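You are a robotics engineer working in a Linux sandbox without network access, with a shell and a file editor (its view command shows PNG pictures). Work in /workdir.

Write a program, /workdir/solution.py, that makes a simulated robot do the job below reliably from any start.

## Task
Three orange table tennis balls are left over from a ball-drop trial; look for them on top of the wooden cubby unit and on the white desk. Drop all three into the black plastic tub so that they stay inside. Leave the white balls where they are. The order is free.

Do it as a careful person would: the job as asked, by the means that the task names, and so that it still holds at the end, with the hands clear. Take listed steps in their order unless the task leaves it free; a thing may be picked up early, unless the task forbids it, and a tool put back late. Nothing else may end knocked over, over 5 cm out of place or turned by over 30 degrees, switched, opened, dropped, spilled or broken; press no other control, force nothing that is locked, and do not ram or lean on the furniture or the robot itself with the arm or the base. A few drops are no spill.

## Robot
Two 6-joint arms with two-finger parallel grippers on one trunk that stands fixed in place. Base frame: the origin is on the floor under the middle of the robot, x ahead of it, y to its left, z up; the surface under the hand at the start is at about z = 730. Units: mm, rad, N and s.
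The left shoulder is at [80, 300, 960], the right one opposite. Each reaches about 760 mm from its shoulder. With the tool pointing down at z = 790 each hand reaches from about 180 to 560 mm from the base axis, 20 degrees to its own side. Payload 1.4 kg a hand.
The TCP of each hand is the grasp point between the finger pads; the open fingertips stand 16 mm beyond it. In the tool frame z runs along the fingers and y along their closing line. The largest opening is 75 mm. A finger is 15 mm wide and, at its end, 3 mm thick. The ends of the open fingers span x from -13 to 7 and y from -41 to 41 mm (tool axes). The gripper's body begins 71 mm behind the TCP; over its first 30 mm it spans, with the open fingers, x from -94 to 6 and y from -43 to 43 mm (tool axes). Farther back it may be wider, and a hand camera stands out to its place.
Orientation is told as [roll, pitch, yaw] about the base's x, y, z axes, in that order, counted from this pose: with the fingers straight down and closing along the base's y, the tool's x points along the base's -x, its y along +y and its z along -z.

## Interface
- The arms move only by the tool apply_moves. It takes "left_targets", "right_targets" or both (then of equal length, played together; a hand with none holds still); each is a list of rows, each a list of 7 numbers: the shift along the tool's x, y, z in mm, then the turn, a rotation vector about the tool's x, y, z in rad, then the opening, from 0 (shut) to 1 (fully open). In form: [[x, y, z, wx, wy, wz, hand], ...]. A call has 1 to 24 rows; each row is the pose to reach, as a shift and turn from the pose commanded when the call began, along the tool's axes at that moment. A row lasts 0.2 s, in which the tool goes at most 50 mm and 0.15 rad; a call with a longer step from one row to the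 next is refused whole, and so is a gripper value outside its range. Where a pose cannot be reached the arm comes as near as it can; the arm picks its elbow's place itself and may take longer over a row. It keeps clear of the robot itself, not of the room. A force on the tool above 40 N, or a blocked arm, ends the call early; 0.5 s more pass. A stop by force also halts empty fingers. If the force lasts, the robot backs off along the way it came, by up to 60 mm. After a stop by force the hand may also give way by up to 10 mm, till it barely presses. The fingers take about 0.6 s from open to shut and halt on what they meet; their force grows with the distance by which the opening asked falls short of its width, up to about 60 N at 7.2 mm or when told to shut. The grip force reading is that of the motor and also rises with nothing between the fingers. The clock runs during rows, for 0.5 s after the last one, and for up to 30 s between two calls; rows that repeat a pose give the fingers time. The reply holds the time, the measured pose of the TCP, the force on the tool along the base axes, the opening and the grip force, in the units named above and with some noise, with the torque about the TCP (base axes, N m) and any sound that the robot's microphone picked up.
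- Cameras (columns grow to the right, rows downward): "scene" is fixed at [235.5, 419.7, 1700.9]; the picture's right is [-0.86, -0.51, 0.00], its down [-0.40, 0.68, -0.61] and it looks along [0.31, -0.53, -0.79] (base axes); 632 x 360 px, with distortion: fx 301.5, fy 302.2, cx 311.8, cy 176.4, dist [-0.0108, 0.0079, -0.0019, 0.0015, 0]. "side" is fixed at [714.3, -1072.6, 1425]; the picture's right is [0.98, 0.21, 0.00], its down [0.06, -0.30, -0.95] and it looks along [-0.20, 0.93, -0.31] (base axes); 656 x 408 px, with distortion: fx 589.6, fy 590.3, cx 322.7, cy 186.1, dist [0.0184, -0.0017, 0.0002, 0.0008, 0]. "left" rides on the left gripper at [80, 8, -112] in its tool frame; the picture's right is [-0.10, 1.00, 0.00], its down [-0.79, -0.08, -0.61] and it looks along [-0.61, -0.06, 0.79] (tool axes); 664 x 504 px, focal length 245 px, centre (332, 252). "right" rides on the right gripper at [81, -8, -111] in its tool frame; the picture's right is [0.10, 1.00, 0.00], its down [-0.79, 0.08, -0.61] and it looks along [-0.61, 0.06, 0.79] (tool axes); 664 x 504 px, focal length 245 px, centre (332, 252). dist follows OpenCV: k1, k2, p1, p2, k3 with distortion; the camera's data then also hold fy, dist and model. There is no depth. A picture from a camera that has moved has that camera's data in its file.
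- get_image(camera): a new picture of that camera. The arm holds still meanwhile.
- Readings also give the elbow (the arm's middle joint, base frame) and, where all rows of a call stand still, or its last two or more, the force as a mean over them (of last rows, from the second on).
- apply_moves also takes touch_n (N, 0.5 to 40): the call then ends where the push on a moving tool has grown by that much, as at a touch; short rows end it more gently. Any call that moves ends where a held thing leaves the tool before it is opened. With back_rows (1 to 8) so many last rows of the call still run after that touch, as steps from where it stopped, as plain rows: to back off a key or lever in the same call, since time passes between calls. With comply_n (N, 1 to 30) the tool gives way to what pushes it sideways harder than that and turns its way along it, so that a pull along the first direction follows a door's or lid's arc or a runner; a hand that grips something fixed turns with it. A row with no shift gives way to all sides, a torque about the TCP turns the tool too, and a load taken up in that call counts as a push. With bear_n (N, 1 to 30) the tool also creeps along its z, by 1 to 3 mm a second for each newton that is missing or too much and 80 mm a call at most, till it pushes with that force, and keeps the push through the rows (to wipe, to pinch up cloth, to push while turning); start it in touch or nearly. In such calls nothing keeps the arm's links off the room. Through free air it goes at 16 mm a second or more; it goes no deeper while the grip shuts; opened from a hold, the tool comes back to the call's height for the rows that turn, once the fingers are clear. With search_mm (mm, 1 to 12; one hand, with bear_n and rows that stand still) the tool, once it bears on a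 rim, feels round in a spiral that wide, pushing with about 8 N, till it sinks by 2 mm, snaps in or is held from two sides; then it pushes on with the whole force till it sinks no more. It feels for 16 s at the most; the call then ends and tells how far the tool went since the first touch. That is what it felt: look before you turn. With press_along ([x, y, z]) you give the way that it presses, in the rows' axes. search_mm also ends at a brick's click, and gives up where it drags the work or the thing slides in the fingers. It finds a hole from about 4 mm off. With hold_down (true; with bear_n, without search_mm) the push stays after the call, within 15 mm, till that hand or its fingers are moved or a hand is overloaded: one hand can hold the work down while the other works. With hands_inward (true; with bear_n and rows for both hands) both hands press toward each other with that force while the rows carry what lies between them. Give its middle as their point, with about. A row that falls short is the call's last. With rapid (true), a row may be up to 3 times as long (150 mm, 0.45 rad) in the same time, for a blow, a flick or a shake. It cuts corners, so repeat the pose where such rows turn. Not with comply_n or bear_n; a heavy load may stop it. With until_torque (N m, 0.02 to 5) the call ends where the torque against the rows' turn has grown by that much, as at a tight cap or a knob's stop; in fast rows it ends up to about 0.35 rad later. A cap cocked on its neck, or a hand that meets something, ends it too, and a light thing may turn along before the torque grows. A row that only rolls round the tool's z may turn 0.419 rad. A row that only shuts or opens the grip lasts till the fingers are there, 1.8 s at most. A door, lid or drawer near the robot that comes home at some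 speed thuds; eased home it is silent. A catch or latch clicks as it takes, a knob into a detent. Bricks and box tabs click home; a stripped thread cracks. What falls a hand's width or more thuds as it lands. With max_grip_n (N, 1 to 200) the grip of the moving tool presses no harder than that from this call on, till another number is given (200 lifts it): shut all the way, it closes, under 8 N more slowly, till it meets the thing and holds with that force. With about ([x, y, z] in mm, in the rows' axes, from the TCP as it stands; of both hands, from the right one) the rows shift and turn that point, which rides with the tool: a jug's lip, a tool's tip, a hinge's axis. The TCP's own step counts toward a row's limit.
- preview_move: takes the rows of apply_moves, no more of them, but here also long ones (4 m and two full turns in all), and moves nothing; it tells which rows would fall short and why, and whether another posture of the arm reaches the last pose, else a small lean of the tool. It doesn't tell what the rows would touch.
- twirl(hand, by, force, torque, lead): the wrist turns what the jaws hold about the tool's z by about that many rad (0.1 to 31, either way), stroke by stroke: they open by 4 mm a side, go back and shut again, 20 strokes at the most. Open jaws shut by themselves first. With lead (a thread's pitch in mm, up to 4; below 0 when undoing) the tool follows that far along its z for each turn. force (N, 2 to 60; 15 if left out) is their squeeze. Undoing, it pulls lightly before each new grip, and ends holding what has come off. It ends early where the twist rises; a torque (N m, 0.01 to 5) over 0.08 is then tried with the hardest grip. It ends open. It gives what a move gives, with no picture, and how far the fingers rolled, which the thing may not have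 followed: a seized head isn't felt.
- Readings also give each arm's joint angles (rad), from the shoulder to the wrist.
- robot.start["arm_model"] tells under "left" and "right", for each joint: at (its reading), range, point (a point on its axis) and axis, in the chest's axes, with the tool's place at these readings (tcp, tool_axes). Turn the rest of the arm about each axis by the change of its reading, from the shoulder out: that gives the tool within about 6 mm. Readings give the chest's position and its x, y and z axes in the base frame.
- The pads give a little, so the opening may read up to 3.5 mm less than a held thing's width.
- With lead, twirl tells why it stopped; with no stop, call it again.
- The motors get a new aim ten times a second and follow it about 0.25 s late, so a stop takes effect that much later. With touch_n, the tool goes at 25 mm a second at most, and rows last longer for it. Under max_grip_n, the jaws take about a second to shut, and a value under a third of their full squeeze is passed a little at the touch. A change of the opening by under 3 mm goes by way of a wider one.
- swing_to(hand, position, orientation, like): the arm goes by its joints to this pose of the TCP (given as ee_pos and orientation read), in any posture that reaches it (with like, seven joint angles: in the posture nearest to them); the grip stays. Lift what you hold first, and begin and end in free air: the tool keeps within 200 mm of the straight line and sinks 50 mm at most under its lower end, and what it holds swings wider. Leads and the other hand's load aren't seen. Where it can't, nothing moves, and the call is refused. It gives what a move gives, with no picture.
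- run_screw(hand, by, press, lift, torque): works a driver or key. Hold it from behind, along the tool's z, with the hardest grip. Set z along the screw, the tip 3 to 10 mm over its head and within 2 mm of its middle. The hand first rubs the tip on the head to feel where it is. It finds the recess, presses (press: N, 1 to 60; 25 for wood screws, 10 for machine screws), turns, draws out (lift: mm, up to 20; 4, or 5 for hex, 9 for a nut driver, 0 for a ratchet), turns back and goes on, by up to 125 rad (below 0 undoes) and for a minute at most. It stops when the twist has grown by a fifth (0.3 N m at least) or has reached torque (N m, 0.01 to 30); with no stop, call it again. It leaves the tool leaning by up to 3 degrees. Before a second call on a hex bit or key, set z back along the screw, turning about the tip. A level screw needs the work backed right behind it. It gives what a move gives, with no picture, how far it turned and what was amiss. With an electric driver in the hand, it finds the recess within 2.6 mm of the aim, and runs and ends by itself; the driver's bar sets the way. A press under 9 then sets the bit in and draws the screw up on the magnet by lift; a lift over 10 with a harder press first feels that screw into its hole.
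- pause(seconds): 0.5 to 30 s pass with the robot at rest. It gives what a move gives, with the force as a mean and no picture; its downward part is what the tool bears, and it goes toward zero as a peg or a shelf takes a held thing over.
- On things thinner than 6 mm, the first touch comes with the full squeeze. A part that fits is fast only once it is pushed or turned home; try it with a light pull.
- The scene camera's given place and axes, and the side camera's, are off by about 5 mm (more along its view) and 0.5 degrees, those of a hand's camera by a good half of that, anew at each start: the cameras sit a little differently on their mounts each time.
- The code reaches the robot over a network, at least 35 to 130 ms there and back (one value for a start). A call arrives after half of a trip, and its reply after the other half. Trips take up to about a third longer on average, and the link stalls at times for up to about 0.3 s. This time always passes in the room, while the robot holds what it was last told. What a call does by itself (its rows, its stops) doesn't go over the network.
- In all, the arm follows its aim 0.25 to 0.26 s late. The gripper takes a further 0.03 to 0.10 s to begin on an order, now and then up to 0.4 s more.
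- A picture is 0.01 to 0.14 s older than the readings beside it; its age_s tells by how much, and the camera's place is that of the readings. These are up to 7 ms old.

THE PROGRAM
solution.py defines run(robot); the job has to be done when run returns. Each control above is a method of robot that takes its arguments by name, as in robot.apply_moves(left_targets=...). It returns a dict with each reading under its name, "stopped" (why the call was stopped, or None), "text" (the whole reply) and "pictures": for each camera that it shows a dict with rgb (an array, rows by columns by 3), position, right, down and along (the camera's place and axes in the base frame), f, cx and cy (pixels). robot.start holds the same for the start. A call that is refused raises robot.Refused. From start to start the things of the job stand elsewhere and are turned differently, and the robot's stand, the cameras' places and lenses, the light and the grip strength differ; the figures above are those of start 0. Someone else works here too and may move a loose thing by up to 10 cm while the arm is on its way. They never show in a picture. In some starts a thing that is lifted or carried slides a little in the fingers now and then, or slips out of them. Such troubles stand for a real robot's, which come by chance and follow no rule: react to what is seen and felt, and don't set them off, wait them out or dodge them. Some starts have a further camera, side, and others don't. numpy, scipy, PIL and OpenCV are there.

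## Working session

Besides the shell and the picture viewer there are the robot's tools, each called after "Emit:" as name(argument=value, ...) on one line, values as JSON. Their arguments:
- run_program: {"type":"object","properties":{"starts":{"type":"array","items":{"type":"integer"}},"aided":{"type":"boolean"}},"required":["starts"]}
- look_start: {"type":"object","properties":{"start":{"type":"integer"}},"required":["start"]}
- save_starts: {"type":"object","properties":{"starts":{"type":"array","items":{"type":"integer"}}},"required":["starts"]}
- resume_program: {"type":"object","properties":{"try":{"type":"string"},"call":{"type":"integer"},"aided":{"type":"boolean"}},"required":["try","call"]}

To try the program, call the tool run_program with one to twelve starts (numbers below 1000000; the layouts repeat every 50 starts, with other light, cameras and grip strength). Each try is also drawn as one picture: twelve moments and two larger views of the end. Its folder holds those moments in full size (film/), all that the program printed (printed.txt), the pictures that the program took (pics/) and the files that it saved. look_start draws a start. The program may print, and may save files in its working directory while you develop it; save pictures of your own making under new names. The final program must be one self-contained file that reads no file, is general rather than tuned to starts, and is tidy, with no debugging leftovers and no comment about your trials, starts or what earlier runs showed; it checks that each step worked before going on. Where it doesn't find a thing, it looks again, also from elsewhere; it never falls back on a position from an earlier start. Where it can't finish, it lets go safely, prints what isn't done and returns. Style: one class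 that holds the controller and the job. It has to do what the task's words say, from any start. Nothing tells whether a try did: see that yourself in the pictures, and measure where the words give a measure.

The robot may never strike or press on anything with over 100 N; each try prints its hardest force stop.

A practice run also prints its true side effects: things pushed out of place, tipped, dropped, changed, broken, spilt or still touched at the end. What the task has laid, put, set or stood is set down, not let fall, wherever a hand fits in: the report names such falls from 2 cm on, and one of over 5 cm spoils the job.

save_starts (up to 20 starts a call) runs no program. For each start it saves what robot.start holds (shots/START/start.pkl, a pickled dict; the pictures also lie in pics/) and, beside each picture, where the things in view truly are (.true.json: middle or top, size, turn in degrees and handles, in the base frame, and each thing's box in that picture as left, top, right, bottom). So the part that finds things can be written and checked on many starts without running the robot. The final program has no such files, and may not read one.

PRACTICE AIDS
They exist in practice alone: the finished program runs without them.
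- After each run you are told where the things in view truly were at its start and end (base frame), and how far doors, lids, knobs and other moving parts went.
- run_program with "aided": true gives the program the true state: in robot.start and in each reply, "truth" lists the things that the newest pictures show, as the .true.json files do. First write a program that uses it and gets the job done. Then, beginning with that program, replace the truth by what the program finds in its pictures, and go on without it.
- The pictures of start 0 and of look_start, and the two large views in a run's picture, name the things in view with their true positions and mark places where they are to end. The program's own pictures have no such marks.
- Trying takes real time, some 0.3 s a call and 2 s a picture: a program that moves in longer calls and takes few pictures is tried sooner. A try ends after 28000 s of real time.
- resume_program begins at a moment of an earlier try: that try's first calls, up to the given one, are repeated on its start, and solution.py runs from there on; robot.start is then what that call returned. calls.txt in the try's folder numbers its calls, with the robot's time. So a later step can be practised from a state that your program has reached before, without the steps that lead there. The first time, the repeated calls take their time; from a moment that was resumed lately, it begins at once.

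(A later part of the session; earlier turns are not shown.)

```bash
cd /workdir && wc -l src/*.py && cat src/1_head.py src/2_kin.py src/3_cam.py
```

```text
  135 src/1_head.py
  108 src/2_kin.py
  294 src/3_cam.py
  146 src/4_world.py
  207 src/5_plan.py
  110 src/6_move.py
  291 src/7_job.py
 1291 total
"""Drop the three orange table tennis balls into the black tub.

The cameras give a model of the place: balls, cubby unit, tub and what else
stands on the desk. Every grasp, carry and release is planned against that
model, and each grasp is aimed with the hand's own camera.
Units are mm and rad; places are in the robot's base frame.
"""

import heapq
import itertools
from types import SimpleNamespace

import cv2
import numpy as np
from scipy import ndimage
from scipy.spatial.transform import Rotation

HANDS = ("left", "right")
SIDE = {"left": 1.0, "right": -1.0}
UP = np.array([0.0, 0.0, 1.0])

# The things of the job.
BALL_COUNT = 3
BALL_RADIUS = 20.0
DESK_Z = 730.0
TUB_RIM = np.array([102.0, 68.0])  # half length and half width
TUB_MOUTH = np.array([93.5, 59.5])
TUB_DEPTH = 136.0
TUB_CORNER = 16.0
TUB_WALL = 12.0

# The arm. A posture is [yaw, slope of the upper arm, slope of the forearm,
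# tilt of the wrist from straight down, its sideways swing, roll of the tool].
TOOL_DOWN = np.diag([-1.0, 1.0, -1.0])
WRIST_LINK = 74.0
WRIST_TO_TCP = np.array([43.2, 0.0, 166.5])
LEAST_BEND = 0.15  # of the elbow, when the arm is stretched
WRIST_FOLD = 1.72  # between forearm and hand
STAND = (np.array([-140.0, -420.0, 0.0]), np.array([140.0, 420.0, 865.0]))
MOST_ROWS = 23  # that move, in one call
SETTLING_PER_ROW = 0.02  # of a link against its motor
FULL_OPENING = 75.0
GRIP_FORCE = 15.0
# A finger's outline as the hand's camera sees it, with y counted from its pad.
FINGER_OUTLINE = np.array([[6.5, 10, -20], [6.5, 6, -8], [6.5, 3.8, 4], [6.5, 2.6, 13], [6.5, -0.4, 13.2],
                           [-6.8, 0, 13], [-12.2, 0, 6], [-20.4, 0, -4], [-27.4, 0, -16]])
# The lost motion of each joint when it turns back, as a change of posture; one row a joint.
JOINT_PLAY = np.radians([[0.2, 0, 0, 0, 0, 0], [0, 0.6, 0.6, 0.6, 0, 0], [0, 0, 0.3, 0.3, 0, 0]])

# Ways to hold a ball: its place in the tool's axes, the opening, and what it costs.
GRIPS = (((-3, 0, 0), 66.0, 0.0), ((-2, 0, 4), 62.0, 0.05), ((1, 0, 7), 54.0, 0.2), ((3, 0, 10), 50.0, 0.5))
STANDOFF = 70.0
SAG = 12.0  # how much lower than thought a hand may be before it has seen its ball
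RELEASE_OPENING = 56.0
MOST_COST = 4.0
MOST_STEPS = 30

# Lookouts: distance from the arm's foot, degrees toward the middle, height, degrees of tilt.
DRAWN_BACK = (225, 0, 960, 10)
LOOKOUTS = (((200, 30, 1060, 15), (310, 25, 1230, 50)),
            ((215, 0, 1060, 15), (300, 0, 1210, 50)),
            ((220, 45, 1100, 25), (330, 35, 1200, 50)))

# The grid in which things standing on the desk are mapped.
GRID_START = np.array([160.0, -620.0, DESK_Z + 5])
GRID_SHAPE = (66, 125, 30)
GRID_STEP = 10.0
CLUTTER_HEIGHT = 190.0


def unit(v):
    return v / np.linalg.norm(v, axis=-1, keepdims=True)


def turn(axis, angle):
    """Rotation matrices about "x", "y" or "z", for angles of any shape."""
    angle = np.asarray(angle, float)
    flat = Rotation.from_euler(axis, angle.reshape(-1, 1)).as_matrix()
    return flat.reshape(angle.shape + (3, 3))


def grid(*axes):
    """All combinations of the given values, one to a row."""
    return np.stack(np.meshgrid(*axes, indexing="ij"), -1).reshape(-1, len(axes))


def box_distance(excess):
    """Signed distance to a box, from how far a point lies beyond each pair of faces."""
    outside = np.linalg.norm(np.maximum(excess, 0), axis=-1)
    return outside + np.minimum(excess.max(-1), 0)


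class Setback(Exception):
    """A step did not work out; the place has to be looked at again."""


class BallDrop:
    """The controller of both arms, and the job."""

    def __init__(self, robot):
        self.robot = robot
        self.reading = robot.start
        self.fixed_cameras = [c for c in robot.start["pictures"] if c not in HANDS]

        chest = np.array(robot.start["chest position"], float)
        self.hub = {}
        for hand in HANDS:
            joints = np.array(robot.start["arm_model"][hand]["point"], float) + chest
            self.hub[hand] = np.append(joints[0, :2], joints[1, 2])
        self.shoulder_offset = np.linalg.norm((joints[1] - joints[0])[:2])
        self.upper_arm = np.linalg.norm(joints[3] - joints[1])
        self.forearm = np.linalg.norm(joints[4] - joints[3])

        # How each hand truly lies against its readings: a turn in the tool's
        # axes and a shift. The hand cameras tell both.
        self.twist = {hand: np.eye(3) for hand in HANDS}
        self.shift = {hand: np.zeros(3) for hand in HANDS}
        self.usual_shift = {hand: np.zeros(3) for hand in HANDS}
        self.mount_choices = grid(*[np.arange(-9, 9.1, 0.75)] * 3)
        self.mount_votes = {hand: -0.002 * (self.mount_choices ** 2).sum(1) for hand in HANDS}
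        self.sliding = {hand: np.zeros(3) for hand in HANDS}  # the way the big joints last turned
        self.opening = {hand: FULL_OPENING for hand in HANDS}
        self.held = {hand: None for hand in HANDS}  # a held ball's place in the tool's axes

        self.room_axes = None
        self.desk_views = []
        self.balls = []
        self.cubby = None
        self.tub = None
        self.clutter = None
        self.last_grasp = None
        self.failures = []
        self.dropped = 0
        self.counted = 0

    # ---------------------------------------------------------------- kinematics

    def linkage(self, hand, posture):
        """Joint places and tool pose that the motors have at these postures."""
        yaw, upper, fore, tilt, swing, roll = np.moveaxis(np.asarray(posture, float), -1, 0)
        plane = turn("z", yaw)
        shoulder = self.hub[hand] + self.shoulder_offset * plane[..., 0]
        elbow = shoulder + self.upper_arm * (plane @ turn("y", -upper))[..., 0]
        pivot = elbow + self.forearm * (plane @ turn("y", -fore))[..., 0]
        link = plane @ turn("y", -tilt) @ TOOL_DOWN
        wrist = pivot + WRIST_LINK * link[..., 2]
        axes = link @ turn("x", swing) @ turn("z", roll)
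        return SimpleNamespace(shoulder=shoulder, elbow=elbow, pivot=pivot, axes=axes,
                               motor=wrist - 62 * link[..., 0], tcp=wrist + axes @ WRIST_TO_TCP)

    def pose_at(self, hand, posture):
        """The true place and axes of the tool at these postures."""
        arm = self.linkage(hand, posture)
        return arm.tcp + self.shift[hand], arm.axes @ self.twist[hand]

    def solve(self, hand, tcp, axes):
        """Postures for true tool poses, and the reach that both motors and links have to spare."""
        tcp = tcp - self.shift[hand]
        posture, spare = self.invert(hand, tcp, axes @ self.twist[hand].T)
        return posture, np.minimum(spare, self.invert(hand, tcp, axes)[1])

    def invert(self, hand, tcp, axes):
        """Postures at which the motors have these poses, and the reach to spare (below 0: not possible)."""
        wrist = tcp - axes @ WRIST_TO_TCP - self.hub[hand]
        yaw = np.arctan2(wrist[..., 1], wrist[..., 0])
        plane = turn("z", yaw)
        tilt = np.arctan2((axes[..., 2] * plane[..., 0]).sum(-1), -axes[..., 2, 2])
        rest = np.swapaxes(plane @ turn("y", -tilt) @ TOOL_DOWN, -1, -2) @ axes
        swing = np.arctan2(-rest[..., 1, 2], rest[..., 2, 2])
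        roll = np.arctan2(-rest[..., 0, 1], rest[..., 0, 0])

        out = np.linalg.norm(wrist[..., :2], axis=-1) - self.shoulder_offset - WRIST_LINK * np.sin(tilt)
        rise = wrist[..., 2] + WRIST_LINK * np.cos(tilt)
        span = np.hypot(out, rise)
        a, b = self.upper_arm, self.forearm
        bend = np.arccos(np.clip((span ** 2 - a * a - b * b) / (2 * a * b), -1, np.cos(LEAST_BEND)))
        upper = np.arctan2(rise, out) + np.arctan2(b * np.sin(bend), a + b * np.cos(bend))
        posture = np.stack([yaw, upper, upper - bend, tilt, swing, roll], -1)
        spare = np.sqrt(a * a + b * b + 2 * a * b * np.cos(LEAST_BEND)) - span
        return posture, np.where(self.within_limits(posture), spare, -100.0)

    @staticmethod
    def within_limits(posture):
        yaw, upper, fore, tilt, swing, roll = np.moveaxis(posture, -1, 0)
        bend, fold = upper - fore, fore - tilt + np.pi / 2
        return ((bend > LEAST_BEND - 1e-6) & (bend < 2.4) & (np.abs(yaw) < 1.4) & (upper < 2.2)
                & (fold < WRIST_FOLD) & (fold > -1.2) & (np.abs(swing) < 1.3) & (np.abs(roll) < 1.88))

    @staticmethod
    def attitude(heading, tilt, roll=0.0):
        """Tool axes with the fingers tilted from straight down toward a heading."""
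        return turn("z", heading) @ turn("y", -np.asarray(tilt)) @ TOOL_DOWN @ turn("z", roll)

    def polar(self, hand, distance, yaw, height, tilt):
        """The posture with the tool at this distance and height, in line with the arm."""
        place = self.hub[hand] + distance * turn("z", yaw)[:, 0]
        return self.invert(hand, np.append(place[:2], height), self.attitude(yaw, tilt))[0]

    def pose_read(self, hand):
        axes = Rotation.from_euler("xyz", self.reading[hand + "_orientation"]).as_matrix() @ TOOL_DOWN
        return np.array(self.reading[hand + "_ee_pos"], float), axes

    def pose_now(self, hand):
        tcp, axes = self.pose_read(hand)
        return tcp + self.shift[hand], axes @ self.twist[hand]

    def posture_now(self, hand):
        return self.invert(hand, *self.pose_read(hand))[0]

    @staticmethod
    def camera_mount(hand):
        """The hand camera's place, and its right, down and along as rows, in tool axes."""
        side = SIDE[hand]
        return (np.array([80, 8 * side, -112]),
                unit(np.array([[-0.1 * side, 1, 0], [-0.79, -0.08 * side, -0.61], [-0.61, -0.06 * side, 0.79]])))

    def hand_shape(self, hand, opening):
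        """Spheres that outline the hand in tool axes: x, y, z, radius, doubt about the place."""
        rows = []
        for side in (-1, 1):
            for z, thick, front in ((15, 3, -8), (-5, 9, -22), (-30, 17, -45), (-52, 25, -92), (-70, 25, -92)):
                for x in np.linspace(6.5, front, 2 + abs(front) // 30):
                    rows.append((x, side * (opening / 2 + thick), z, 0, 2.5 if z > -10 else 4))
        rows += [(x, y, -86, 20, 5) for x in (-14, -44, -74) for y in (-23, 23)]
        rows += [(-43, 0, z, 31, 8) for z in (-110, -140, -170, -200)]
        lens, camera_axes = self.camera_mount(hand)
        rows += [(*corner, 0, 5) for corner in lens + grid([-10, 10], [-10, 10], [-22, -2]) @ camera_axes]
        rows += [(x, 8 * SIDE[hand], -122, 5, 5) for x in (10, 30, 50, 70)]
        return np.array(rows, float)

    def body(self, hand, posture, opening, held=None):
        """Spheres that outline hand, arm and a held ball: centres, radii, doubts."""
        arm = self.linkage(hand, posture)
        shape = self.hand_shape(hand, opening)
        if held is not None:
            shape = np.vstack([shape, [*held, BALL_RADIUS, 5]])
        axes = np.swapaxes(arm.axes @ self.twist[hand], -1, -2)
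        links = [arm.motor] + [arm.pivot + k * (arm.elbow - arm.pivot) for k in np.linspace(0, 1, 6)]
        links += [arm.elbow + k * (arm.shoulder - arm.elbow) for k in (0.2, 0.4, 0.6)]
        centres = np.concatenate([arm.tcp[..., None, :] + shape[:, :3] @ axes, np.stack(links, -2)], -2)
        return (centres + self.shift[hand], np.append(shape[:, 3], [44.0] * len(links)),
                np.append(shape[:, 4], [8.0] * len(links)))

    # ------------------------------------------------------------------- cameras

    def look(self, camera):
        return self.make_view(camera, self.robot.get_image(camera=camera)["pictures"][camera])

    def make_view(self, camera, picture):
        """A picture with its true camera pose, the robot's outline and the balls in it."""
        rgb = np.ascontiguousarray(picture["rgb"], np.uint8)
        u, _, vt = np.linalg.svd(np.array([picture[k] for k in ("right", "down", "along")], float))
        view = SimpleNamespace(
            camera=camera, rgb=rgb, lab=self.colours_of(rgb),
            origin=np.array(picture["position"], float), axes=u @ vt,
            focal=np.array([picture["f"], picture.get("fy", picture["f"])], float),
            centre=np.array([picture["cx"], picture["cy"]], float) - 0.5,
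            distortion=np.array(picture.get("dist", np.zeros(5)), float))
        if camera in HANDS:
            tcp, axes = self.pose_read(camera)
            self.seat_camera(view, tcp, axes)
            self.swivel(view, axes @ self.twist[camera] @ axes.T, tcp)
            view.origin += self.shift[camera]
        view.robot = self.robot_outline(view)
        if camera in HANDS and self.room_axes is not None:
            self.level(view)
        view.vivid = self.vivid_colours(view)
        view.sightings, view.in_hand = [], None
        for ray, distance in self.spot_balls(view):
            place = view.origin + distance * ray
            carried = [ball for ball in self.carried_balls()
                       if np.linalg.norm(np.cross(ball - view.origin, ray)) < BALL_RADIUS + 0.03 * distance]
            if not carried:
                view.sightings.append((ray, distance))
            elif np.linalg.norm(place - carried[0]) < 12:
                view.in_hand = place
        return view

    def carried_balls(self):
        poses = {hand: self.pose_now(hand) for hand in HANDS if self.held[hand] is not None}
        return [tcp + axes @ self.held[hand] for hand, (tcp, axes) in poses.items()]

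    @staticmethod
    def colours_of(rgb):
        """Lab colours, with the redness given back to orange that is overexposed."""
        lab = cv2.cvtColor(rgb.astype(np.float32) / 255, cv2.COLOR_RGB2Lab)
        overexposed = np.clip((rgb[..., 0] - 232.0) / 15, 0, 1)
        lab[..., 1] += overexposed * np.maximum(0.95 * (lab[..., 2] - 15) - lab[..., 1], 0)
        return lab

    def vivid_colours(self, view):
        """Lab colours in which the balls close before a hand are as colourful in shadow as in the light."""
        near = np.zeros(view.rgb.shape[:2], np.float32)
        for ball in self.balls + self.carried_balls():
            depth = (ball - view.origin) @ view.axes[2]
            if depth > 50 and np.linalg.norm(ball - view.origin) < 260:
                cv2.circle(near, tuple(map(int, self.project(view, ball))), int(50 * view.focal[0] / depth), 1, -1)
        gain = np.clip(62 / (cv2.GaussianBlur(view.lab[..., 0], (0, 0), 1.0) + 16), 1, 2.2) ** cv2.blur(near, (41, 41))
        return view.lab * np.dstack([np.ones_like(gain), gain, gain])

    @staticmethod
    def swivel(view, rotation, about):
        view.origin = about + rotation @ (view.origin - about)
        view.axes = view.axes @ rotation.T

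    @staticmethod
    def distort(view, flat):
        k1, k2, p1, p2, k3 = view.distortion
        x, y = flat[..., 0], flat[..., 1]
        r2 = np.minimum(x * x + y * y, 4)
        gain = 1 + r2 * (k1 + r2 * (k2 + r2 * k3))
        return np.stack([x * gain + 2 * p1 * x * y + p2 * (r2 + 2 * x * x),
                         y * gain + 2 * p2 * x * y + p1 * (r2 + 2 * y * y)], -1)

    def project(self, view, points):
        local = (points - view.origin) @ view.axes.T
        flat = np.clip(local[..., :2] / np.maximum(local[..., 2:], 1e-6), -5, 5)
        return self.distort(view, flat) * view.focal + view.centre

    def rays(self, view, pixels):
        flat = wanted = (pixels - view.centre) / view.focal
        for _ in range(4):
            flat = flat + wanted - self.distort(view, flat)
        return unit(np.concatenate([flat, np.ones_like(flat[..., :1])], -1) @ view.axes)

    @staticmethod
    def sample(image, pixels):
        """Image values at these pixels; NaN outside the picture."""
        where = [pixels[..., 1], pixels[..., 0]]
        layers = [ndimage.map_coordinates(layer, where, order=1, cval=np.nan)
                  for layer in np.moveaxis(np.atleast_3d(image), -1, 0)]
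        return np.stack(layers, -1) if image.ndim == 3 else layers[0]

    def seat_camera(self, view, tcp, axes):
        """Shift a hand's view till the fingers are seen where they are, judging by all its pictures."""
        hand = view.camera
        if self.held[hand] is None:
            brightness = np.log(cv2.cvtColor(view.rgb, cv2.COLOR_RGB2GRAY).astype(np.float32) + 10)
            where = np.linspace(0, len(FINGER_OUTLINE) - 1, 33)
            outline = np.stack([np.interp(where, range(len(FINGER_OUTLINE)), c) for c in FINGER_OUTLINE.T], 1)
            outline[:, 1] += self.reading[hand + "_width"] / 2
            for side in (-1, 1):
                pixels = self.project(view, tcp + (outline * [1, side, 1] - self.mount_choices[:, None]) @ axes.T)
                outward = 1.2 * side * unit(np.gradient(pixels, axis=1)[..., ::-1] * [-1, 1])
                step = self.sample(brightness, pixels + outward) - self.sample(brightness, pixels - outward)
                self.mount_votes[hand] += np.nan_to_num(np.clip(step, -0.1, 0.8)).mean(1)
        view.origin += axes @ self.mount_choices[self.mount_votes[hand].argmax()]

    def robot_outline(self, view):
        """The pixels that the arms may cover."""
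        mask = np.zeros(view.rgb.shape[:2], np.uint8)
        for hand in HANDS:
            centres, radii, _ = self.body(hand, self.posture_now(hand), self.reading[hand + "_width"])
            depths = (centres - view.origin) @ view.axes[2]
            radii = np.maximum(radii, 8) + (4 if hand == view.camera else 12)
            for pixel, radius, depth in zip(self.project(view, centres), radii, depths):
                if depth > radius + 20:
                    cv2.circle(mask, tuple(map(int, pixel)), int(radius * view.focal[0] / depth), 1, -1)
        return mask > 0

    def straight_edges(self, view):
        """For each straight edge: the normal of its plane of sight, its middle ray, its length."""
        found = cv2.createLineSegmentDetector().detect(cv2.cvtColor(view.rgb, cv2.COLOR_RGB2GRAY))[0]
        ends = np.zeros((0, 2, 2)) if found is None else found.reshape(-1, 2, 2)
        length = np.linalg.norm(ends[:, 0] - ends[:, 1], axis=1)
        keep = (length > 15) & (self.sample(view.robot.astype(np.float32), ends.mean(1)) < 0.5)
        rays = self.rays(view, ends[keep])
        return unit(np.cross(rays[:, 0], rays[:, 1])), unit(rays.sum(1)), length[keep]

    @staticmethod
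    def edge_misfit(normals, middles, directions):
        """The angle by which each edge misses each of three directions."""
        return normals @ directions.T / np.sqrt(np.maximum(1 - (middles @ directions.T) ** 2, 0.02))

    def edge_agreement(self, edges, directions, tolerance):
        misfit = np.abs(self.edge_misfit(edges[0], edges[1], directions)).min(1)
        return (edges[2] * np.exp(-0.5 * (misfit / tolerance) ** 2)).sum()

    def find_room_axes(self, views):
        """The directions in which the edges of walls and furniture run."""
        edges = [np.concatenate(part) for part in zip(*map(self.straight_edges, views))]
        choices = np.swapaxes(turn("z", np.radians(np.arange(-45, 45, 0.25))), 1, 2)
        self.room_axes = max(choices, key=lambda axes: self.edge_agreement(edges, axes, 0.015))

    def level(self, view):
        """Turn a hand's view till the room's edges run true, and learn the hand's twist from it."""
        hand, edges = view.camera, self.straight_edges(view)
        normals, middles, length = edges
        if length.sum() < 800:
            return
        rotation, doubt = np.eye(3), 0.005
        if np.allclose(self.twist[hand], np.eye(3)):
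            guesses = grid(*[np.radians(np.arange(-9, 9.1, 1.5))] * 3)
            choices = Rotation.from_rotvec(guesses).as_matrix()
            scores = [self.edge_agreement(edges, self.room_axes @ c, 0.022) for c in choices]
            rotation, doubt = choices[np.argmax(scores * np.exp(-(guesses ** 2).sum(1) / 0.2))], 0.1
        for tolerance in (0.02, 0.015, 0.01, 0.008, 0.006, 0.005, 0.005):
            directions = self.room_axes @ rotation
            misfits = self.edge_misfit(normals, middles, directions)
            nearest = np.abs(misfits).argmin(1)
            misfit, along = misfits[np.arange(len(nearest)), nearest], directions[nearest]
            slope = np.cross(normals, along) / np.sqrt(np.maximum(1 - (middles * along).sum(1) ** 2, 0.02))[:, None]
            spread = tolerance + 0.3 / length
            weight = np.exp(-0.5 * (misfit / (1.5 * spread)) ** 2) / spread ** 2
            step = np.linalg.solve(slope.T @ (slope * weight[:, None]) + np.eye(3) / doubt ** 2,
                                   slope.T @ (weight * misfit) + Rotation.from_matrix(rotation).as_rotvec() / doubt ** 2)
            rotation = Rotation.from_rotvec(-step).as_matrix() @ rotation
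        tcp, axes = self.pose_now(hand)
        self.swivel(view, rotation, tcp)
        self.twist[hand] = Rotation.from_matrix(self.twist[hand] @ axes.T @ rotation @ axes).as_matrix()

    # --------------------------------------------------------------------- balls

    def ring_colours(self, view, ray, radii):
        """Colours on circles round a ray: one row a direction, one column a radius."""
        across = unit(np.cross(ray, view.axes[1]))
        angle = np.linspace(0, 2 * np.pi, 72, endpoint=False)
        circle, plane = np.stack([np.cos(angle), np.sin(angle)], 1), np.stack([across, np.cross(ray, across)])
        points = view.origin + ray + radii[:, None] * (circle @ plane)[:, None]
        return self.sample(view.vivid, self.project(view, points)), circle, plane

    def fit_outline(self, view, ray, size):
        """Fit a ball's outline: its ray, its size as a tangent, and the share of it that is seen."""
        pixel = 1 / view.focal[0]
        for span in (0.45, 0.25):
            step = max(0.35 * pixel, size / 80)
            half = int(max(span * size, 2.5 * pixel) / step) + 1
            offsets = np.arange(-half - 2, half + 3) * step
            colours, circle, plane = self.ring_colours(view, ray, size + offsets)
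            change, offsets = np.nan_to_num(colours[:, 4:] - colours[:, :-4]), offsets[2:-2]
            change[..., 1] = np.minimum(change[..., 1], 0)
            edge = np.linalg.norm(change * [0.6, 1.4, 0.5], axis=-1)
            edge /= edge.max(1, keepdims=True) + 3

            model = np.c_[circle, np.ones(len(circle))]
            guesses = grid(*[np.linspace(-0.7, 0.7, 15) * half] * 3)
            columns = np.rint(guesses @ model.T).astype(int) + 3 * half
            votes = np.pad(edge, ((0, 0), (2 * half, 2 * half)))[np.arange(len(circle)), columns]
            fit = guesses[votes.sum(1).argmax()] * step
            for band in (1.5, 1, 1):
                width = band * max(0.8 * pixel, 0.03 * size)
                weight = edge ** 3 * np.exp(-0.5 * ((offsets - (model @ fit)[:, None]) / width) ** 2)
                total = weight.sum(1) + 1e-9
                trust = np.sqrt(np.minimum(total / np.median(total), 1))
                fit = np.linalg.lstsq(model * trust[:, None], trust * (weight @ offsets) / total, rcond=None)[0]
            ray, size = unit(ray + fit[:2] @ plane), max(size + fit[2], pixel)
        return ray, size + 0.25 * pixel, np.mean(total / ((edge ** 3).sum(1) + 1e-9))

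    def is_orange_ball(self, view, ray, size):
        colours = self.ring_colours(view, ray, size * np.array([0.3, 0.55, 0.75, 1.3, 1.45]))[0]
        colours = colours[~np.isnan(colours).any((1, 2))]
        if len(colours) < 30:
            return False
        _, red, yellow = np.median(colours[:, :3], (0, 1))
        stands_out = colours[:, 1:3, 1].mean(1) - colours[:, 3:, 1].mean(1) > 0.12 * red
        filled = colours[:, :3, 1] > 0.6 * red
        return red > 22 and 0.85 < yellow / red < 2 and stands_out.mean() > 0.67 and filled.mean() > 0.8

    @staticmethod
    def round_parts(patch):
        """Outlines of what may be balls in a patch: all of it, or two or three that overlap."""
        area = cv2.contourArea(patch)
        roundness = area / (np.pi * cv2.minEnclosingCircle(patch)[1] ** 2)
        parts = [patch[:, 0]] if 16 < area < 20000 and roundness > 0.42 else []
        if 150 < area < 20000 and 0.3 < roundness < 0.75:
            corner = patch.min((0, 1)) - 1
            mask = np.zeros((patch.max((0, 1)) - corner + 2)[::-1], np.uint8)
            depth = cv2.distanceTransform(cv2.fillPoly(mask, [patch - corner], 1), cv2.DIST_L2, 5)
            while len(parts) < 4 and np.pi * depth.max() ** 2 > 0.2 * area:
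                _, radius, _, middle = cv2.minMaxLoc(depth)
                parts.append(corner + middle + radius * turn("z", np.arange(0, 6.2, 0.4))[:, :2, 0])
                cv2.circle(depth, middle, int(radius), 0, -1)
        return parts

    def red_patches(self, view):
        """The ray and size of each roundish patch that is redder than what lies round it."""
        red = cv2.GaussianBlur(view.vivid[..., 1], (0, 0), 1.0)
        red[view.vivid[..., 2] < 0.6 * red] = 0
        for level in range(17, 62, 3):
            patches = cv2.findContours((red > level).astype(np.uint8), cv2.RETR_EXTERNAL, cv2.CHAIN_APPROX_NONE)[0]
            for outline in (part for patch in patches for part in self.round_parts(patch)):
                rim = self.rays(view, outline)
                ray = unit(rim.mean(0))
                yield ray, np.percentile(np.linalg.norm(rim - ray, axis=1), 70) + 0.5 / view.focal[0]

    def spot_balls(self, view):
        """The orange balls in a view, each as its ray and its distance by apparent size."""
        fits, tried, found = [], [], []
        for ray, size in self.red_patches(view):
            if all(np.linalg.norm(ray - r) > 0.3 * s or abs(size / s - 1) > 0.2 for r, s in tried):
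                tried.append((ray, size))
                fits.append(self.fit_outline(view, ray, size))
        for ray, size, _ in sorted(fits, key=lambda fit: -fit[2] - 0.6 * np.log(fit[1])):
            if (all(np.linalg.norm(ray - r) > 0.9 * max(s, size) for r, s in found)
                    and self.is_orange_ball(view, ray, size)):
                found.append((ray, size))
        return [(ray, BALL_RADIUS * np.hypot(1, size) / size) for ray, size in found]

    def locate_balls(self, views):
        """Join the sightings of several views into balls: place, weight matrix, who saw it."""
        balls = []
        for view in views:
            for ray, distance in view.sightings:
                place = view.origin + distance * ray
                if not (140 < place[0] < 1150 and abs(place[1]) < 800 and DESK_Z - 90 < place[2] < 1300):
                    continue
                along = np.outer(ray, ray)
                spread = (np.eye(3) - along) * (4 + 0.006 * distance) ** 2 + along * (4 + 0.07 * distance) ** 2
                balls.append(SimpleNamespace(place=place, weight=np.linalg.inv(spread), seen=[(view, ray)]))

        def gap(pair):
            one, other = (balls[i] for i in pair)
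            if any(a is b for a, _ in one.seen for b, _ in other.seen):
                return np.inf
            between = one.place - other.place
            return between @ np.linalg.solve(np.linalg.inv(one.weight) + np.linalg.inv(other.weight), between)

        while len(balls) > 1:
            pair = min(itertools.combinations(range(len(balls)), 2), key=gap)
            if gap(pair) > 16:
                break
            other, one = balls.pop(pair[1]), balls[pair[0]]
            weight = one.weight + other.weight
            one.place = np.linalg.solve(weight, one.weight @ one.place + other.weight @ other.place)
            one.weight, one.seen = weight, one.seen + other.seen
        return sorted(balls, key=lambda ball: -len(ball.seen))

    def align(self, views, balls):
        """Shift each view, and its hand, so that it sees these balls where they are taken to be."""
        for view in views:
            misses = [np.cross(ray, np.cross(ball.place - view.origin, ray))
                      for ball in balls for other, ray in ball.seen if other is view]
            if misses:
                view.origin = view.origin + np.mean(misses, 0)
                if view.camera in HANDS:
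                    self.shift[view.camera] += np.mean(misses, 0)
```

```bash
cd /workdir && cat src/4_world.py src/5_plan.py
```

```text
    # ----------------------------------------------------------------- furniture

    def without_robot(self, view, image):
        """The image with NaN where an arm or a ball may be in the way."""
        hidden = view.robot.astype(np.uint8)
        for ball in self.balls + [view.origin + distance * ray for ray, distance in view.sightings]:
            depth = (ball - view.origin) @ view.axes[2]
            if depth > 2 * BALL_RADIUS:
                radius = 1.2 * BALL_RADIUS * view.focal[0] * np.linalg.norm(ball - view.origin) / depth ** 2
                cv2.circle(hidden, tuple(map(int, self.project(view, ball))), int(radius) + 1, 1, -1)
        image = image.astype(np.float32)
        image[hidden > 0] = np.nan
        return image

    def find_cubby(self, views, balls):
        """The top on which these balls lie: out from them, the first edges that all views agree on."""
        colours = [self.without_robot(view, view.lab) for view in views]
        steps = np.arange(-9, 660, 3.0)

        def first_edge(middle, outward, across, band):
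            points = middle + steps[:, None, None] * outward + np.linspace(*band, 15)[:, None] * across
            total, count = np.zeros(len(steps) - 4), np.zeros(len(steps) - 4)
            for view, lab in zip(views, colours):
                strip = np.ma.masked_invalid(self.sample(lab, self.project(view, points)))
                change = strip[4:] - strip[:-4]
                valid = change[..., 0].count(1) >= 6
                change = np.linalg.norm(np.ma.median(change, axis=1).filled(0) * [0.6, 1, 1], axis=1)
                total, count = total + valid * change / (change + 5), count + valid
            strength = total / (count + 0.3)
            rising = np.flatnonzero((strength > 0.42) & (steps[2:-2] > ((balls - middle) @ outward).max()))
            if not len(rising):
                return steps[-1], 0.0
            peak = rising[0] + strength[rising[0]:rising[0] + 5].argmax()
            return steps[peak + 2], strength[peak]

        def outline(middle, axes, bands=((-50, 50), (-50, 50))):
            edges = np.array([[first_edge(middle, sign * axes[i], axes[1 - i], bands[1 - i]) for i in (0, 1)]
                              for sign in (-1, 1)])
            score = edges[..., 1].sum() * (edges[..., 0].sum(0).min() > 150)
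            return SimpleNamespace(middle=middle, axes=axes, low=-edges[0, :, 0], high=edges[1, :, 0], score=score)

        middle = np.mean(balls, 0) - BALL_RADIUS * UP
        options = [outline(middle + seed @ self.room_axes, self.room_axes)
                   for seed in grid([-50, 0, 50], [-50, 0, 50], [0])]
        if max(option.score for option in options) < 1.8:
            options += [outline(middle, turn("z", yaw) @ self.room_axes) for yaw in np.radians(np.arange(-44, 46, 4))]
        cubby = max(options, key=lambda option: option.score)
        inward = np.append(np.clip(0, cubby.low + 120, cubby.high - 120), 0) @ cubby.axes
        wider = outline(cubby.middle + inward, cubby.axes, ((-110, 110), (-110, 110)))
        cubby = wider if wider.score > cubby.score - 0.2 else cubby
        return cubby if cubby.score > 1.0 else None

    def darkness(self, view):
        """1 where the view is as black as the tub's inside, 0 where it is bright, NaN where hidden."""
        bright = np.percentile(view.lab[..., 0], 85)
        value = view.lab[..., 0] + np.maximum(np.linalg.norm(view.lab[..., 1:], axis=-1) - 5, 0)
        return self.without_robot(view, np.clip(np.log(0.75 / (value / bright + 0.08)) / 2, 0, 1))

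    def tub_contrast(self, views, darkness, centre, yaw):
        """How well a tub with its rim's middle at this place matches a dark mouth in the views."""
        half = TUB_MOUTH - TUB_CORNER
        angle = np.linspace(0, 2 * np.pi, 64, endpoint=False)
        circle = np.stack([np.cos(angle), np.sin(angle)], 1)
        ring = TUB_MOUTH * circle / np.abs(circle).max(1, keepdims=True)
        core = np.clip(ring, -half, half)
        points = centre + np.c_[core + TUB_CORNER * unit(ring - core), 0 * angle] @ turn("z", yaw).T
        total = 0.0
        for view, dark in zip(views, darkness):
            depth = (points - view.origin) @ view.axes[2]
            if depth.min() < 30 or view.origin[2] < centre[2] + 20:
                continue
            rim = self.project(view, points)
            tangent = np.roll(rim, 1, 0) - np.roll(rim, -1, 0)
            normal = np.stack([tangent[:, 1], -tangent[:, 0]], 1) / (np.linalg.norm(tangent, axis=1)[:, None] + 1e-6)
            offsets = np.array([2, 5, 10, -2, -5, -10])[:, None] * view.focal[0] / depth
            values = self.sample(dark, rim + offsets[..., None] * normal)
            total += np.nansum(values[3:] - values[:3]) / (3 * len(rim))
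        return total / len(views)

    def fit_tub(self, views, darkness, centre, yaw, free_height):
        """Climb from a guess to the tub pose that matches best."""
        def score(x):
            return self.tub_contrast(views, darkness, x[:3], x[3] / 100)

        best = np.append(centre, 100 * yaw)
        top = score(best)
        moves = grid([-1, 0, 1], [-1, 0, 1], [-1, 0, 1] if free_height else [0], [0])
        moves = np.vstack([moves, [0, 0, 0, -1], [0, 0, 0, 1]])
        for step in (12, 6, 3, 1.5):
            for _ in range(15):
                value, index = max((score(best + step * move), i) for i, move in enumerate(moves))
                if value <= top:
                    break
                top, best = value, best + step * moves[index]
        return SimpleNamespace(centre=best[:3], yaw=best[3] / 100, score=top)

    def find_tub(self, views):
        """Sweep down for places that are black in every view, and fit the tub's mouth there."""
        darkness = [self.darkness(view) for view in views]
        xs, ys = np.arange(200, 1000, 12.0), np.arange(-650, 650, 12.0)
        guesses = []
        for z in np.arange(1150, DESK_Z + TUB_DEPTH - 20, -12.0):
            points = grid(xs, ys, [z])
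            seen = np.array([self.sample(dark, self.project(view, points)) for view, dark in zip(views, darkness)])
            solid = np.nan_to_num(seen, nan=1.0).min(0) * (np.isfinite(seen).sum(0) >= 2)
            fill = ndimage.uniform_filter(solid.reshape(len(xs), len(ys)), 9).ravel()
            centre = points[fill > 0.85 * fill.max() - 1e-6]
            centre = centre[np.linalg.norm(centre - points[fill.argmax()], axis=1) < 120].mean(0)
            guesses.append(max((self.tub_contrast(views, darkness, centre, yaw), yaw, tuple(centre))
                               for yaw in np.radians(np.arange(0, 180, 15))))
        tub = max((self.fit_tub(views, darkness, centre, yaw, True) for _, yaw, centre in sorted(guesses)[-3:]),
                  key=lambda fit: fit.score)
        return tub if tub.score > 0.12 else None

    def desk_pixels(self, view, floor):
        """Where a view shows the bare white desk."""
        colours = self.sample(self.without_robot(view, view.lab), self.project(view, floor))
        colours = colours[(colours[:, 0] > 45) & (np.linalg.norm(colours[:, 1:], axis=1) < 25)]
        if len(colours) < 50:
            return np.zeros(view.robot.shape, np.float32)
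        white, lab = np.median(colours, 0), cv2.GaussianBlur(view.lab, (0, 0), 0.8)
        bare = (lab[..., 0] > 0.55 * white[0]) & (np.linalg.norm(lab[..., 1:] - white[1:], axis=-1) < 10)
        bare &= ~view.robot & (np.hypot(*np.gradient(lab[..., 0])) < 1.6)
        labels = ndimage.label(ndimage.binary_erosion(bare, iterations=3))[0]
        on_floor = self.sample(labels.astype(np.float32), np.rint(self.project(view, floor)))
        area = np.bincount(np.nan_to_num(on_floor).astype(int), minlength=labels.max() + 1) * GRID_STEP ** 2
        wide = (area[labels] > 150 ** 2) & (labels > 0)
        return ndimage.binary_dilation(wide, iterations=4).astype(np.float32)

    def map_clutter(self, views):
        """Distances to what stands on the desk: a place is free if some view sees the desk through it."""
        points = GRID_START + GRID_STEP * grid(*map(np.arange, GRID_SHAPE)).reshape(GRID_SHAPE + (3,))
        floor = points[:, :, 0]
        votes = sum(self.sample(self.desk_pixels(view, floor.reshape(-1, 3)), self.project(view, points)) > 0.5
                    for view in views)
        desk = np.zeros(GRID_SHAPE[:2], np.uint8)
        labels, count = ndimage.label(ndimage.binary_opening(votes[..., 0] > 0, iterations=2))
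        if count:
            widest = labels == np.bincount(labels.ravel())[1:].argmax() + 1
            cv2.fillConvexPoly(desk, cv2.convexHull(cv2.findNonZero(widest.astype(np.uint8))), 1)
        solid = ~np.logical_or.accumulate((votes > 0) | (points[..., 2] > DESK_Z + CLUTTER_HEIGHT), axis=2)
        solid &= (ndimage.binary_erosion(desk, iterations=2) & solid[..., 1])[..., None]
        for ball in self.balls:
            solid[np.linalg.norm(floor - ball, axis=-1) < 2.2 * BALL_RADIUS] = False
        solid |= np.roll(solid, 1, axis=2)
        self.clutter = GRID_STEP * (ndimage.distance_transform_edt(~solid) - ndimage.distance_transform_edt(solid))

    # ------------------------------------------------------------------ planning

    def in_tub_axes(self, points):
        return (points - self.tub.centre) @ turn("z", self.tub.yaw)

    def beyond_rim(self, points):
        """How far points lie outside the tub's rim, seen from above."""
        return box_distance(np.abs(self.in_tub_axes(points)[..., :2]) - TUB_RIM + TUB_CORNER) - TUB_CORNER

    def furniture_distance(self, points):
        """Distances from points to the desk, the cubby unit, the tub and the things on the desk."""
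        gaps = [points[..., 2] - DESK_Z, box_distance(np.maximum(STAND[0] - points, points - STAND[1]))]
        if self.cubby:
            local = (points - self.cubby.middle) @ self.cubby.axes.T
            sides = np.maximum(self.cubby.low - local[..., :2], local[..., :2] - self.cubby.high)
            sticking_out = np.clip((-local[..., 2:] - 70) / 3, 0, 15)
            gaps.append(box_distance(np.concatenate([sides - sticking_out, local[..., 2:]], -1)))
        if self.tub:
            outside = self.beyond_rim(points)
            wall = np.maximum(outside, -outside - TUB_WALL)
            gaps.append(box_distance(np.stack([wall, points[..., 2] - self.tub.centre[2]], -1)))
        if self.clutter is not None:
            cells = (points - GRID_START) / GRID_STEP
            inside = np.clip(cells, 0, np.array(GRID_SHAPE) - 1)
            gaps.append(ndimage.map_coordinates(self.clutter, np.moveaxis(inside, -1, 0), order=1)
                        + GRID_STEP * (np.linalg.norm(cells - inside, axis=-1) - 0.5))
        return np.min(gaps, 0)

    def risk(self, hand, postures, opening, held=None, target=None, slack=0.0):
        """For each posture: near 0 with room all round, 1 where the arm touches something."""
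        centres, radii, doubts = self.body(hand, postures, opening, held)
        other = HANDS[hand == "left"]
        arm = self.linkage(other, self.posture_now(other))
        spheres = [(ball, BALL_RADIUS + 3) for ball in self.balls if ball is not target]
        spheres += [(arm.tcp - 70 * arm.axes[:, 2], 110), (arm.pivot, 80)]
        gaps = np.min([self.furniture_distance(centres)]
                      + [np.linalg.norm(centres - middle, axis=-1) - radius for middle, radius in spheres], 0)
        return np.exp(np.minimum((radii - gaps) / (doubts + slack), 6)).max(-1)

    def reach_cost(self, hand, tcp, axes):
        """Postures for these poses, and a cost that grows toward the arm's limits."""
        postures, spare = self.solve(hand, tcp, axes)
        cost = 0.5 * np.exp(-np.maximum(spare, 0) / 3) + 0.15 * postures[..., 4] ** 2 + 0.04 * postures[..., 5] ** 2
        return postures, np.where(spare > 0, cost, np.inf)

    def attitudes_toward(self, hand, place, headings, tilts, rolls):
        """Tool axes for all these angles (degrees), the headings counted from the arm's line to a place."""
        x, y = (place - self.hub[hand])[:2]
        heading, tilt, roll = np.radians(grid(headings, tilts, rolls)).T
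        return self.attitude(np.arctan2(y, x) + heading, tilt, roll)

    def camera_at(self, hand, tcp, axes):
        """The place of the hand's camera, and its right, down and along as rows."""
        place, camera_axes = self.camera_mount(hand)
        return tcp + axes @ place, camera_axes @ np.swapaxes(axes, -1, -2)

    def in_picture(self, hand, tcp, axes, points):
        """For each pose and point: whether it lies in the hand camera's picture, clear of the hand."""
        lens, camera_axes = self.camera_at(hand, tcp, axes)
        toward = points - lens[..., None, :]
        right, down, along = np.moveaxis(toward @ np.swapaxes(camera_axes, -1, -2), -1, 0)
        inside = (np.abs(right) < 1.3 * along) & (np.abs(down) < 0.98 * along)
        behind_hand = (down > -0.15 * along) & (np.abs(right) < 0.9 * along) & (along > 175)
        return inside & ~behind_hand

    def holds(self, hand, ball, offset, opening, price):
        """The ways to have the fingers round a ball with one grip, the cheapest first."""
        axes = self.attitudes_toward(hand, ball, np.arange(-40, 41, 5), np.arange(-10, 87, 2), np.arange(-90, 91, 6))
        axes = axes[np.abs(axes[:, 2, 1]) < 0.65]
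        postures, cost = self.reach_cost(hand, ball - axes @ offset, axes)
        lens_low = self.camera_at(hand, ball - axes @ offset, axes)[0][:, 2] < ball[2] - BALL_RADIUS
        cost += price + 0.6 * axes[:, 2, 1] ** 2 + 0.1 * (1 + axes[:, 2, 2]) + 0.2 * lens_low
        waiting = []
        for batch in np.array_split(np.argsort(cost), len(cost) // 300):
            while waiting and waiting[0][0] < min(cost[batch[0]], MOST_COST):
                total, risk, i = heapq.heappop(waiting)
                yield SimpleNamespace(hand=hand, ball=ball, axes=axes[i], offset=np.array(offset, float),
                                      opening=opening, cost=total, risk=risk)
            if cost[batch[0]] > MOST_COST:
                return
            risks = self.risk(hand, postures[batch], opening, target=ball)
            waiting += zip(cost[batch] + risks, risks, batch)
            heapq.heapify(waiting)

    def add_approach(self, grasp):
        """Give a hold its safest way in, from where the ball is seen; None if there is no such way."""
        hand, ball, axes = grasp.hand, grasp.ball, grasp.axes
        options = []
        for lean in (0.0, 0.6, 1.5, 4.0):
            back = unit(axes @ ((UP @ axes) * [lean, 0, lean] - [0, 0, 1]))
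            path = ball - axes @ grasp.offset + np.linspace(0.15, 1, 8)[:, None] * STANDOFF * back
            postures, strain = self.reach_cost(hand, path, axes)
            if back[2] > 0.5 and np.isfinite(strain).all() and all(
                    self.sees_ball(hand, path[-1] - sag * UP, axes, ball) for sag in (0, SAG)):
                cost = 0.5 * self.risk(hand, postures, grasp.opening, target=ball).max() + 0.01 * lean
                cost += self.risk(hand, postures[-1], grasp.opening, target=ball, slack=7)
                options.append((cost + max(strain[-1] - strain[0], 0), back))
        if not options:
            return None
        cost, grasp.back = min(options, key=lambda option: option[0])
        grasp.cost += cost
        return grasp

    def plan_grasp(self, hand, ball):
        """The safest way for this hand to take a ball, or None."""
        holds = heapq.merge(*(self.holds(hand, ball, *grip) for grip in GRIPS), key=lambda hold: hold.cost)
        grasps = filter(None, map(self.add_approach, itertools.islice(holds, 500)))
        return min(itertools.islice(grasps, 20), key=lambda grasp: grasp.cost, default=None)

    def sees_ball(self, hand, tcp, axes, ball):
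        poles = ball + np.outer([-0.8, 0.8], BALL_RADIUS * UP)
        way = np.linspace(self.camera_at(hand, tcp, axes)[0], poles[0], 25)[:-3]
        return self.in_picture(hand, tcp, axes, poles).all() and self.furniture_distance(way).min() > 0

    def plan_release(self, hand, offset):
        """Where this hand can let a ball go well inside the tub's rim and too low to bounce out."""
        spots = grid([-60, -48, -32, -16, 0, 16, 32, 48, 60], [-24, -12, 0, 12, 24], [-30, -15, 0, 12, 24, 36])
        places = self.tub.centre + spots @ turn("z", self.tub.yaw).T
        room = -self.beyond_rim(places) - TUB_WALL - BALL_RADIUS
        price = np.exp(-room / 9) + np.exp((spots[:, 2] - 36) / 14)
        axes = self.attitudes_toward(hand, self.tub.centre, np.arange(-30, 31, 10), np.arange(10, 87, 4),
                                     np.arange(-60, 61, 20))
        best = SimpleNamespace(cost=MOST_COST)
        for index in np.argsort(price):
            tcp = places[index] - axes @ offset
            postures, cost = self.reach_cost(hand, tcp, axes)
            cost += price[index] + 0.8 * axes[:, 2, 1] ** 2
            few = np.flatnonzero(cost < best.cost)
            if not len(few):
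                continue
            cost[few] += self.risk(hand, postures[few], RELEASE_OPENING, slack=3)
            for i, lean in itertools.product(few[np.argsort(cost[few])[:3]], (0.0, 0.5, 1.0)):
                back = unit(UP - lean * axes[i, :, 2] * [1, 1, 0])
                way, spare = self.solve(hand, tcp[i] + np.linspace(0.2, 1, 6)[:, None] * STANDOFF * back, axes[i])
                if cost[i] < best.cost and spare.min() > 0:
                    total = cost[i] + self.risk(hand, way, RELEASE_OPENING, offset, slack=1).max()
                    if total < best.cost:
                        best = SimpleNamespace(tcp=tcp[i], axes=axes[i], back=back, cost=total)
        return best if best.cost < MOST_COST else None

    def plan_peek(self, hand):
        """A safe posture from which the hand's camera sees most of the tub's floor, or None."""
        middle = self.tub.centre
        floor = middle + grid(np.linspace(-66, 66, 7), [-32, 0, 32], [24 - TUB_DEPTH]) @ turn("z", self.tub.yaw).T
        outward = unit((middle - self.hub[hand]) * [1, 1, 0])
        axes = self.attitudes_toward(hand, middle, [-25, 0, 25], np.arange(20, 81, 6), np.arange(-90, 91, 30))
        places = middle + grid(np.arange(-120, 91, 15), [-60, -30, 0, 30, 60], np.arange(50, 201, 30)) @ np.array(
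            [outward, np.cross(UP, outward), UP])
        tcp, axes = np.repeat(places, len(axes), 0), np.tile(axes, (len(places), 1, 1))
        postures, cost = self.reach_cost(hand, tcp, axes)
        tcp, axes, postures, cost = (part[cost < 0.5] for part in (tcp, axes, postures, cost))
        if not len(cost):
            return None
        lens = self.camera_at(hand, tcp, axes)[0][:, None]
        crossing = floor + (lens - floor) * (TUB_DEPTH - 24) / (lens - floor)[..., 2:]
        seen = self.in_picture(hand, tcp, axes, floor) & (lens[..., 2] > middle[2] + 40)
        cost = 0.2 * cost - (seen * np.clip((-self.beyond_rim(crossing) - 2) / 20, 0, 1)).mean(1)
        few = np.argsort(cost)[:400]
        risk = self.risk(hand, postures[few], FULL_OPENING, slack=8)
        best = np.argmin(cost[few] + risk + 9 * (risk > 0.15))
        return postures[few[best]] if risk[best] <= 0.15 else None

    def strides(self, hand, way):
        """About how far the hand and its camera go from each posture to the next."""
        arm = self.linkage(hand, way)
        turned = Rotation.from_matrix(np.swapaxes(arm.axes[:-1], 1, 2) @ arm.axes[1:]).magnitude()
        return np.maximum(np.linalg.norm(np.diff(arm.tcp, axis=0), axis=1), 280 * turned)

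    def travel_length(self, hand, start, goal):
        return 6 * self.strides(hand, np.linspace(start, goal, 7)).max()

    def plan_route(self, hand, goal):
        """Postures that lead to a goal with room all the way, or None."""
        start, held = self.posture_now(hand), self.held[hand]
        opening = self.opening[hand] if held is None else 2 * BALL_RADIUS
        nodes = [start, goal]
        for end in (start, goal):
            tcp, axes = self.pose_at(hand, end)
            inward = unit((self.hub[hand] - tcp) * [1, 1, 0])
            for step in (60 * UP, 60 * UP + 60 * inward, 90 * inward, 150 * UP + 60 * inward):
                posture, spare = self.solve(hand, tcp + step, axes)
                nodes += [posture] if spare > 0 else []
            for distance, height, tilt in ((230, 960, 0.2), (250, 1100, 0.4), (330, 1180, 0.8), (450, 1200, 1.0)):
                nodes.append(self.polar(hand, distance, end[0], height, tilt))
        risks = self.risk(hand, np.array(nodes), opening, held, slack=6)
        allowed = np.append(np.maximum(1.25 * risks[:2], 0.25), np.full(len(nodes) - 2, 0.25))

        queue, done = [(0.0, True, [0])], set()
        while queue:
            cost, checked, route = heapq.heappop(queue)
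            last = route[-1]
            if last in done:
                continue
            if not checked:
                ends = nodes[route[-2]], nodes[last]
                way = np.linspace(*ends, int(self.travel_length(hand, *ends) / 10) + 2)
                risk = self.risk(hand, way, opening, held, slack=6)
                if risk.max() <= allowed[route[-2:]].max():
                    heapq.heappush(queue, (cost + 300 * (risk ** 1.5).sum(), True, route))
            elif last == 1:
                return [nodes[i] for i in route[1:]]
            else:
                done.add(last)
                for i in set(range(len(nodes))) - done:
                    heapq.heappush(queue, (cost + 60 + self.travel_length(hand, nodes[last], nodes[i]), False, route + [i]))
        return None
```

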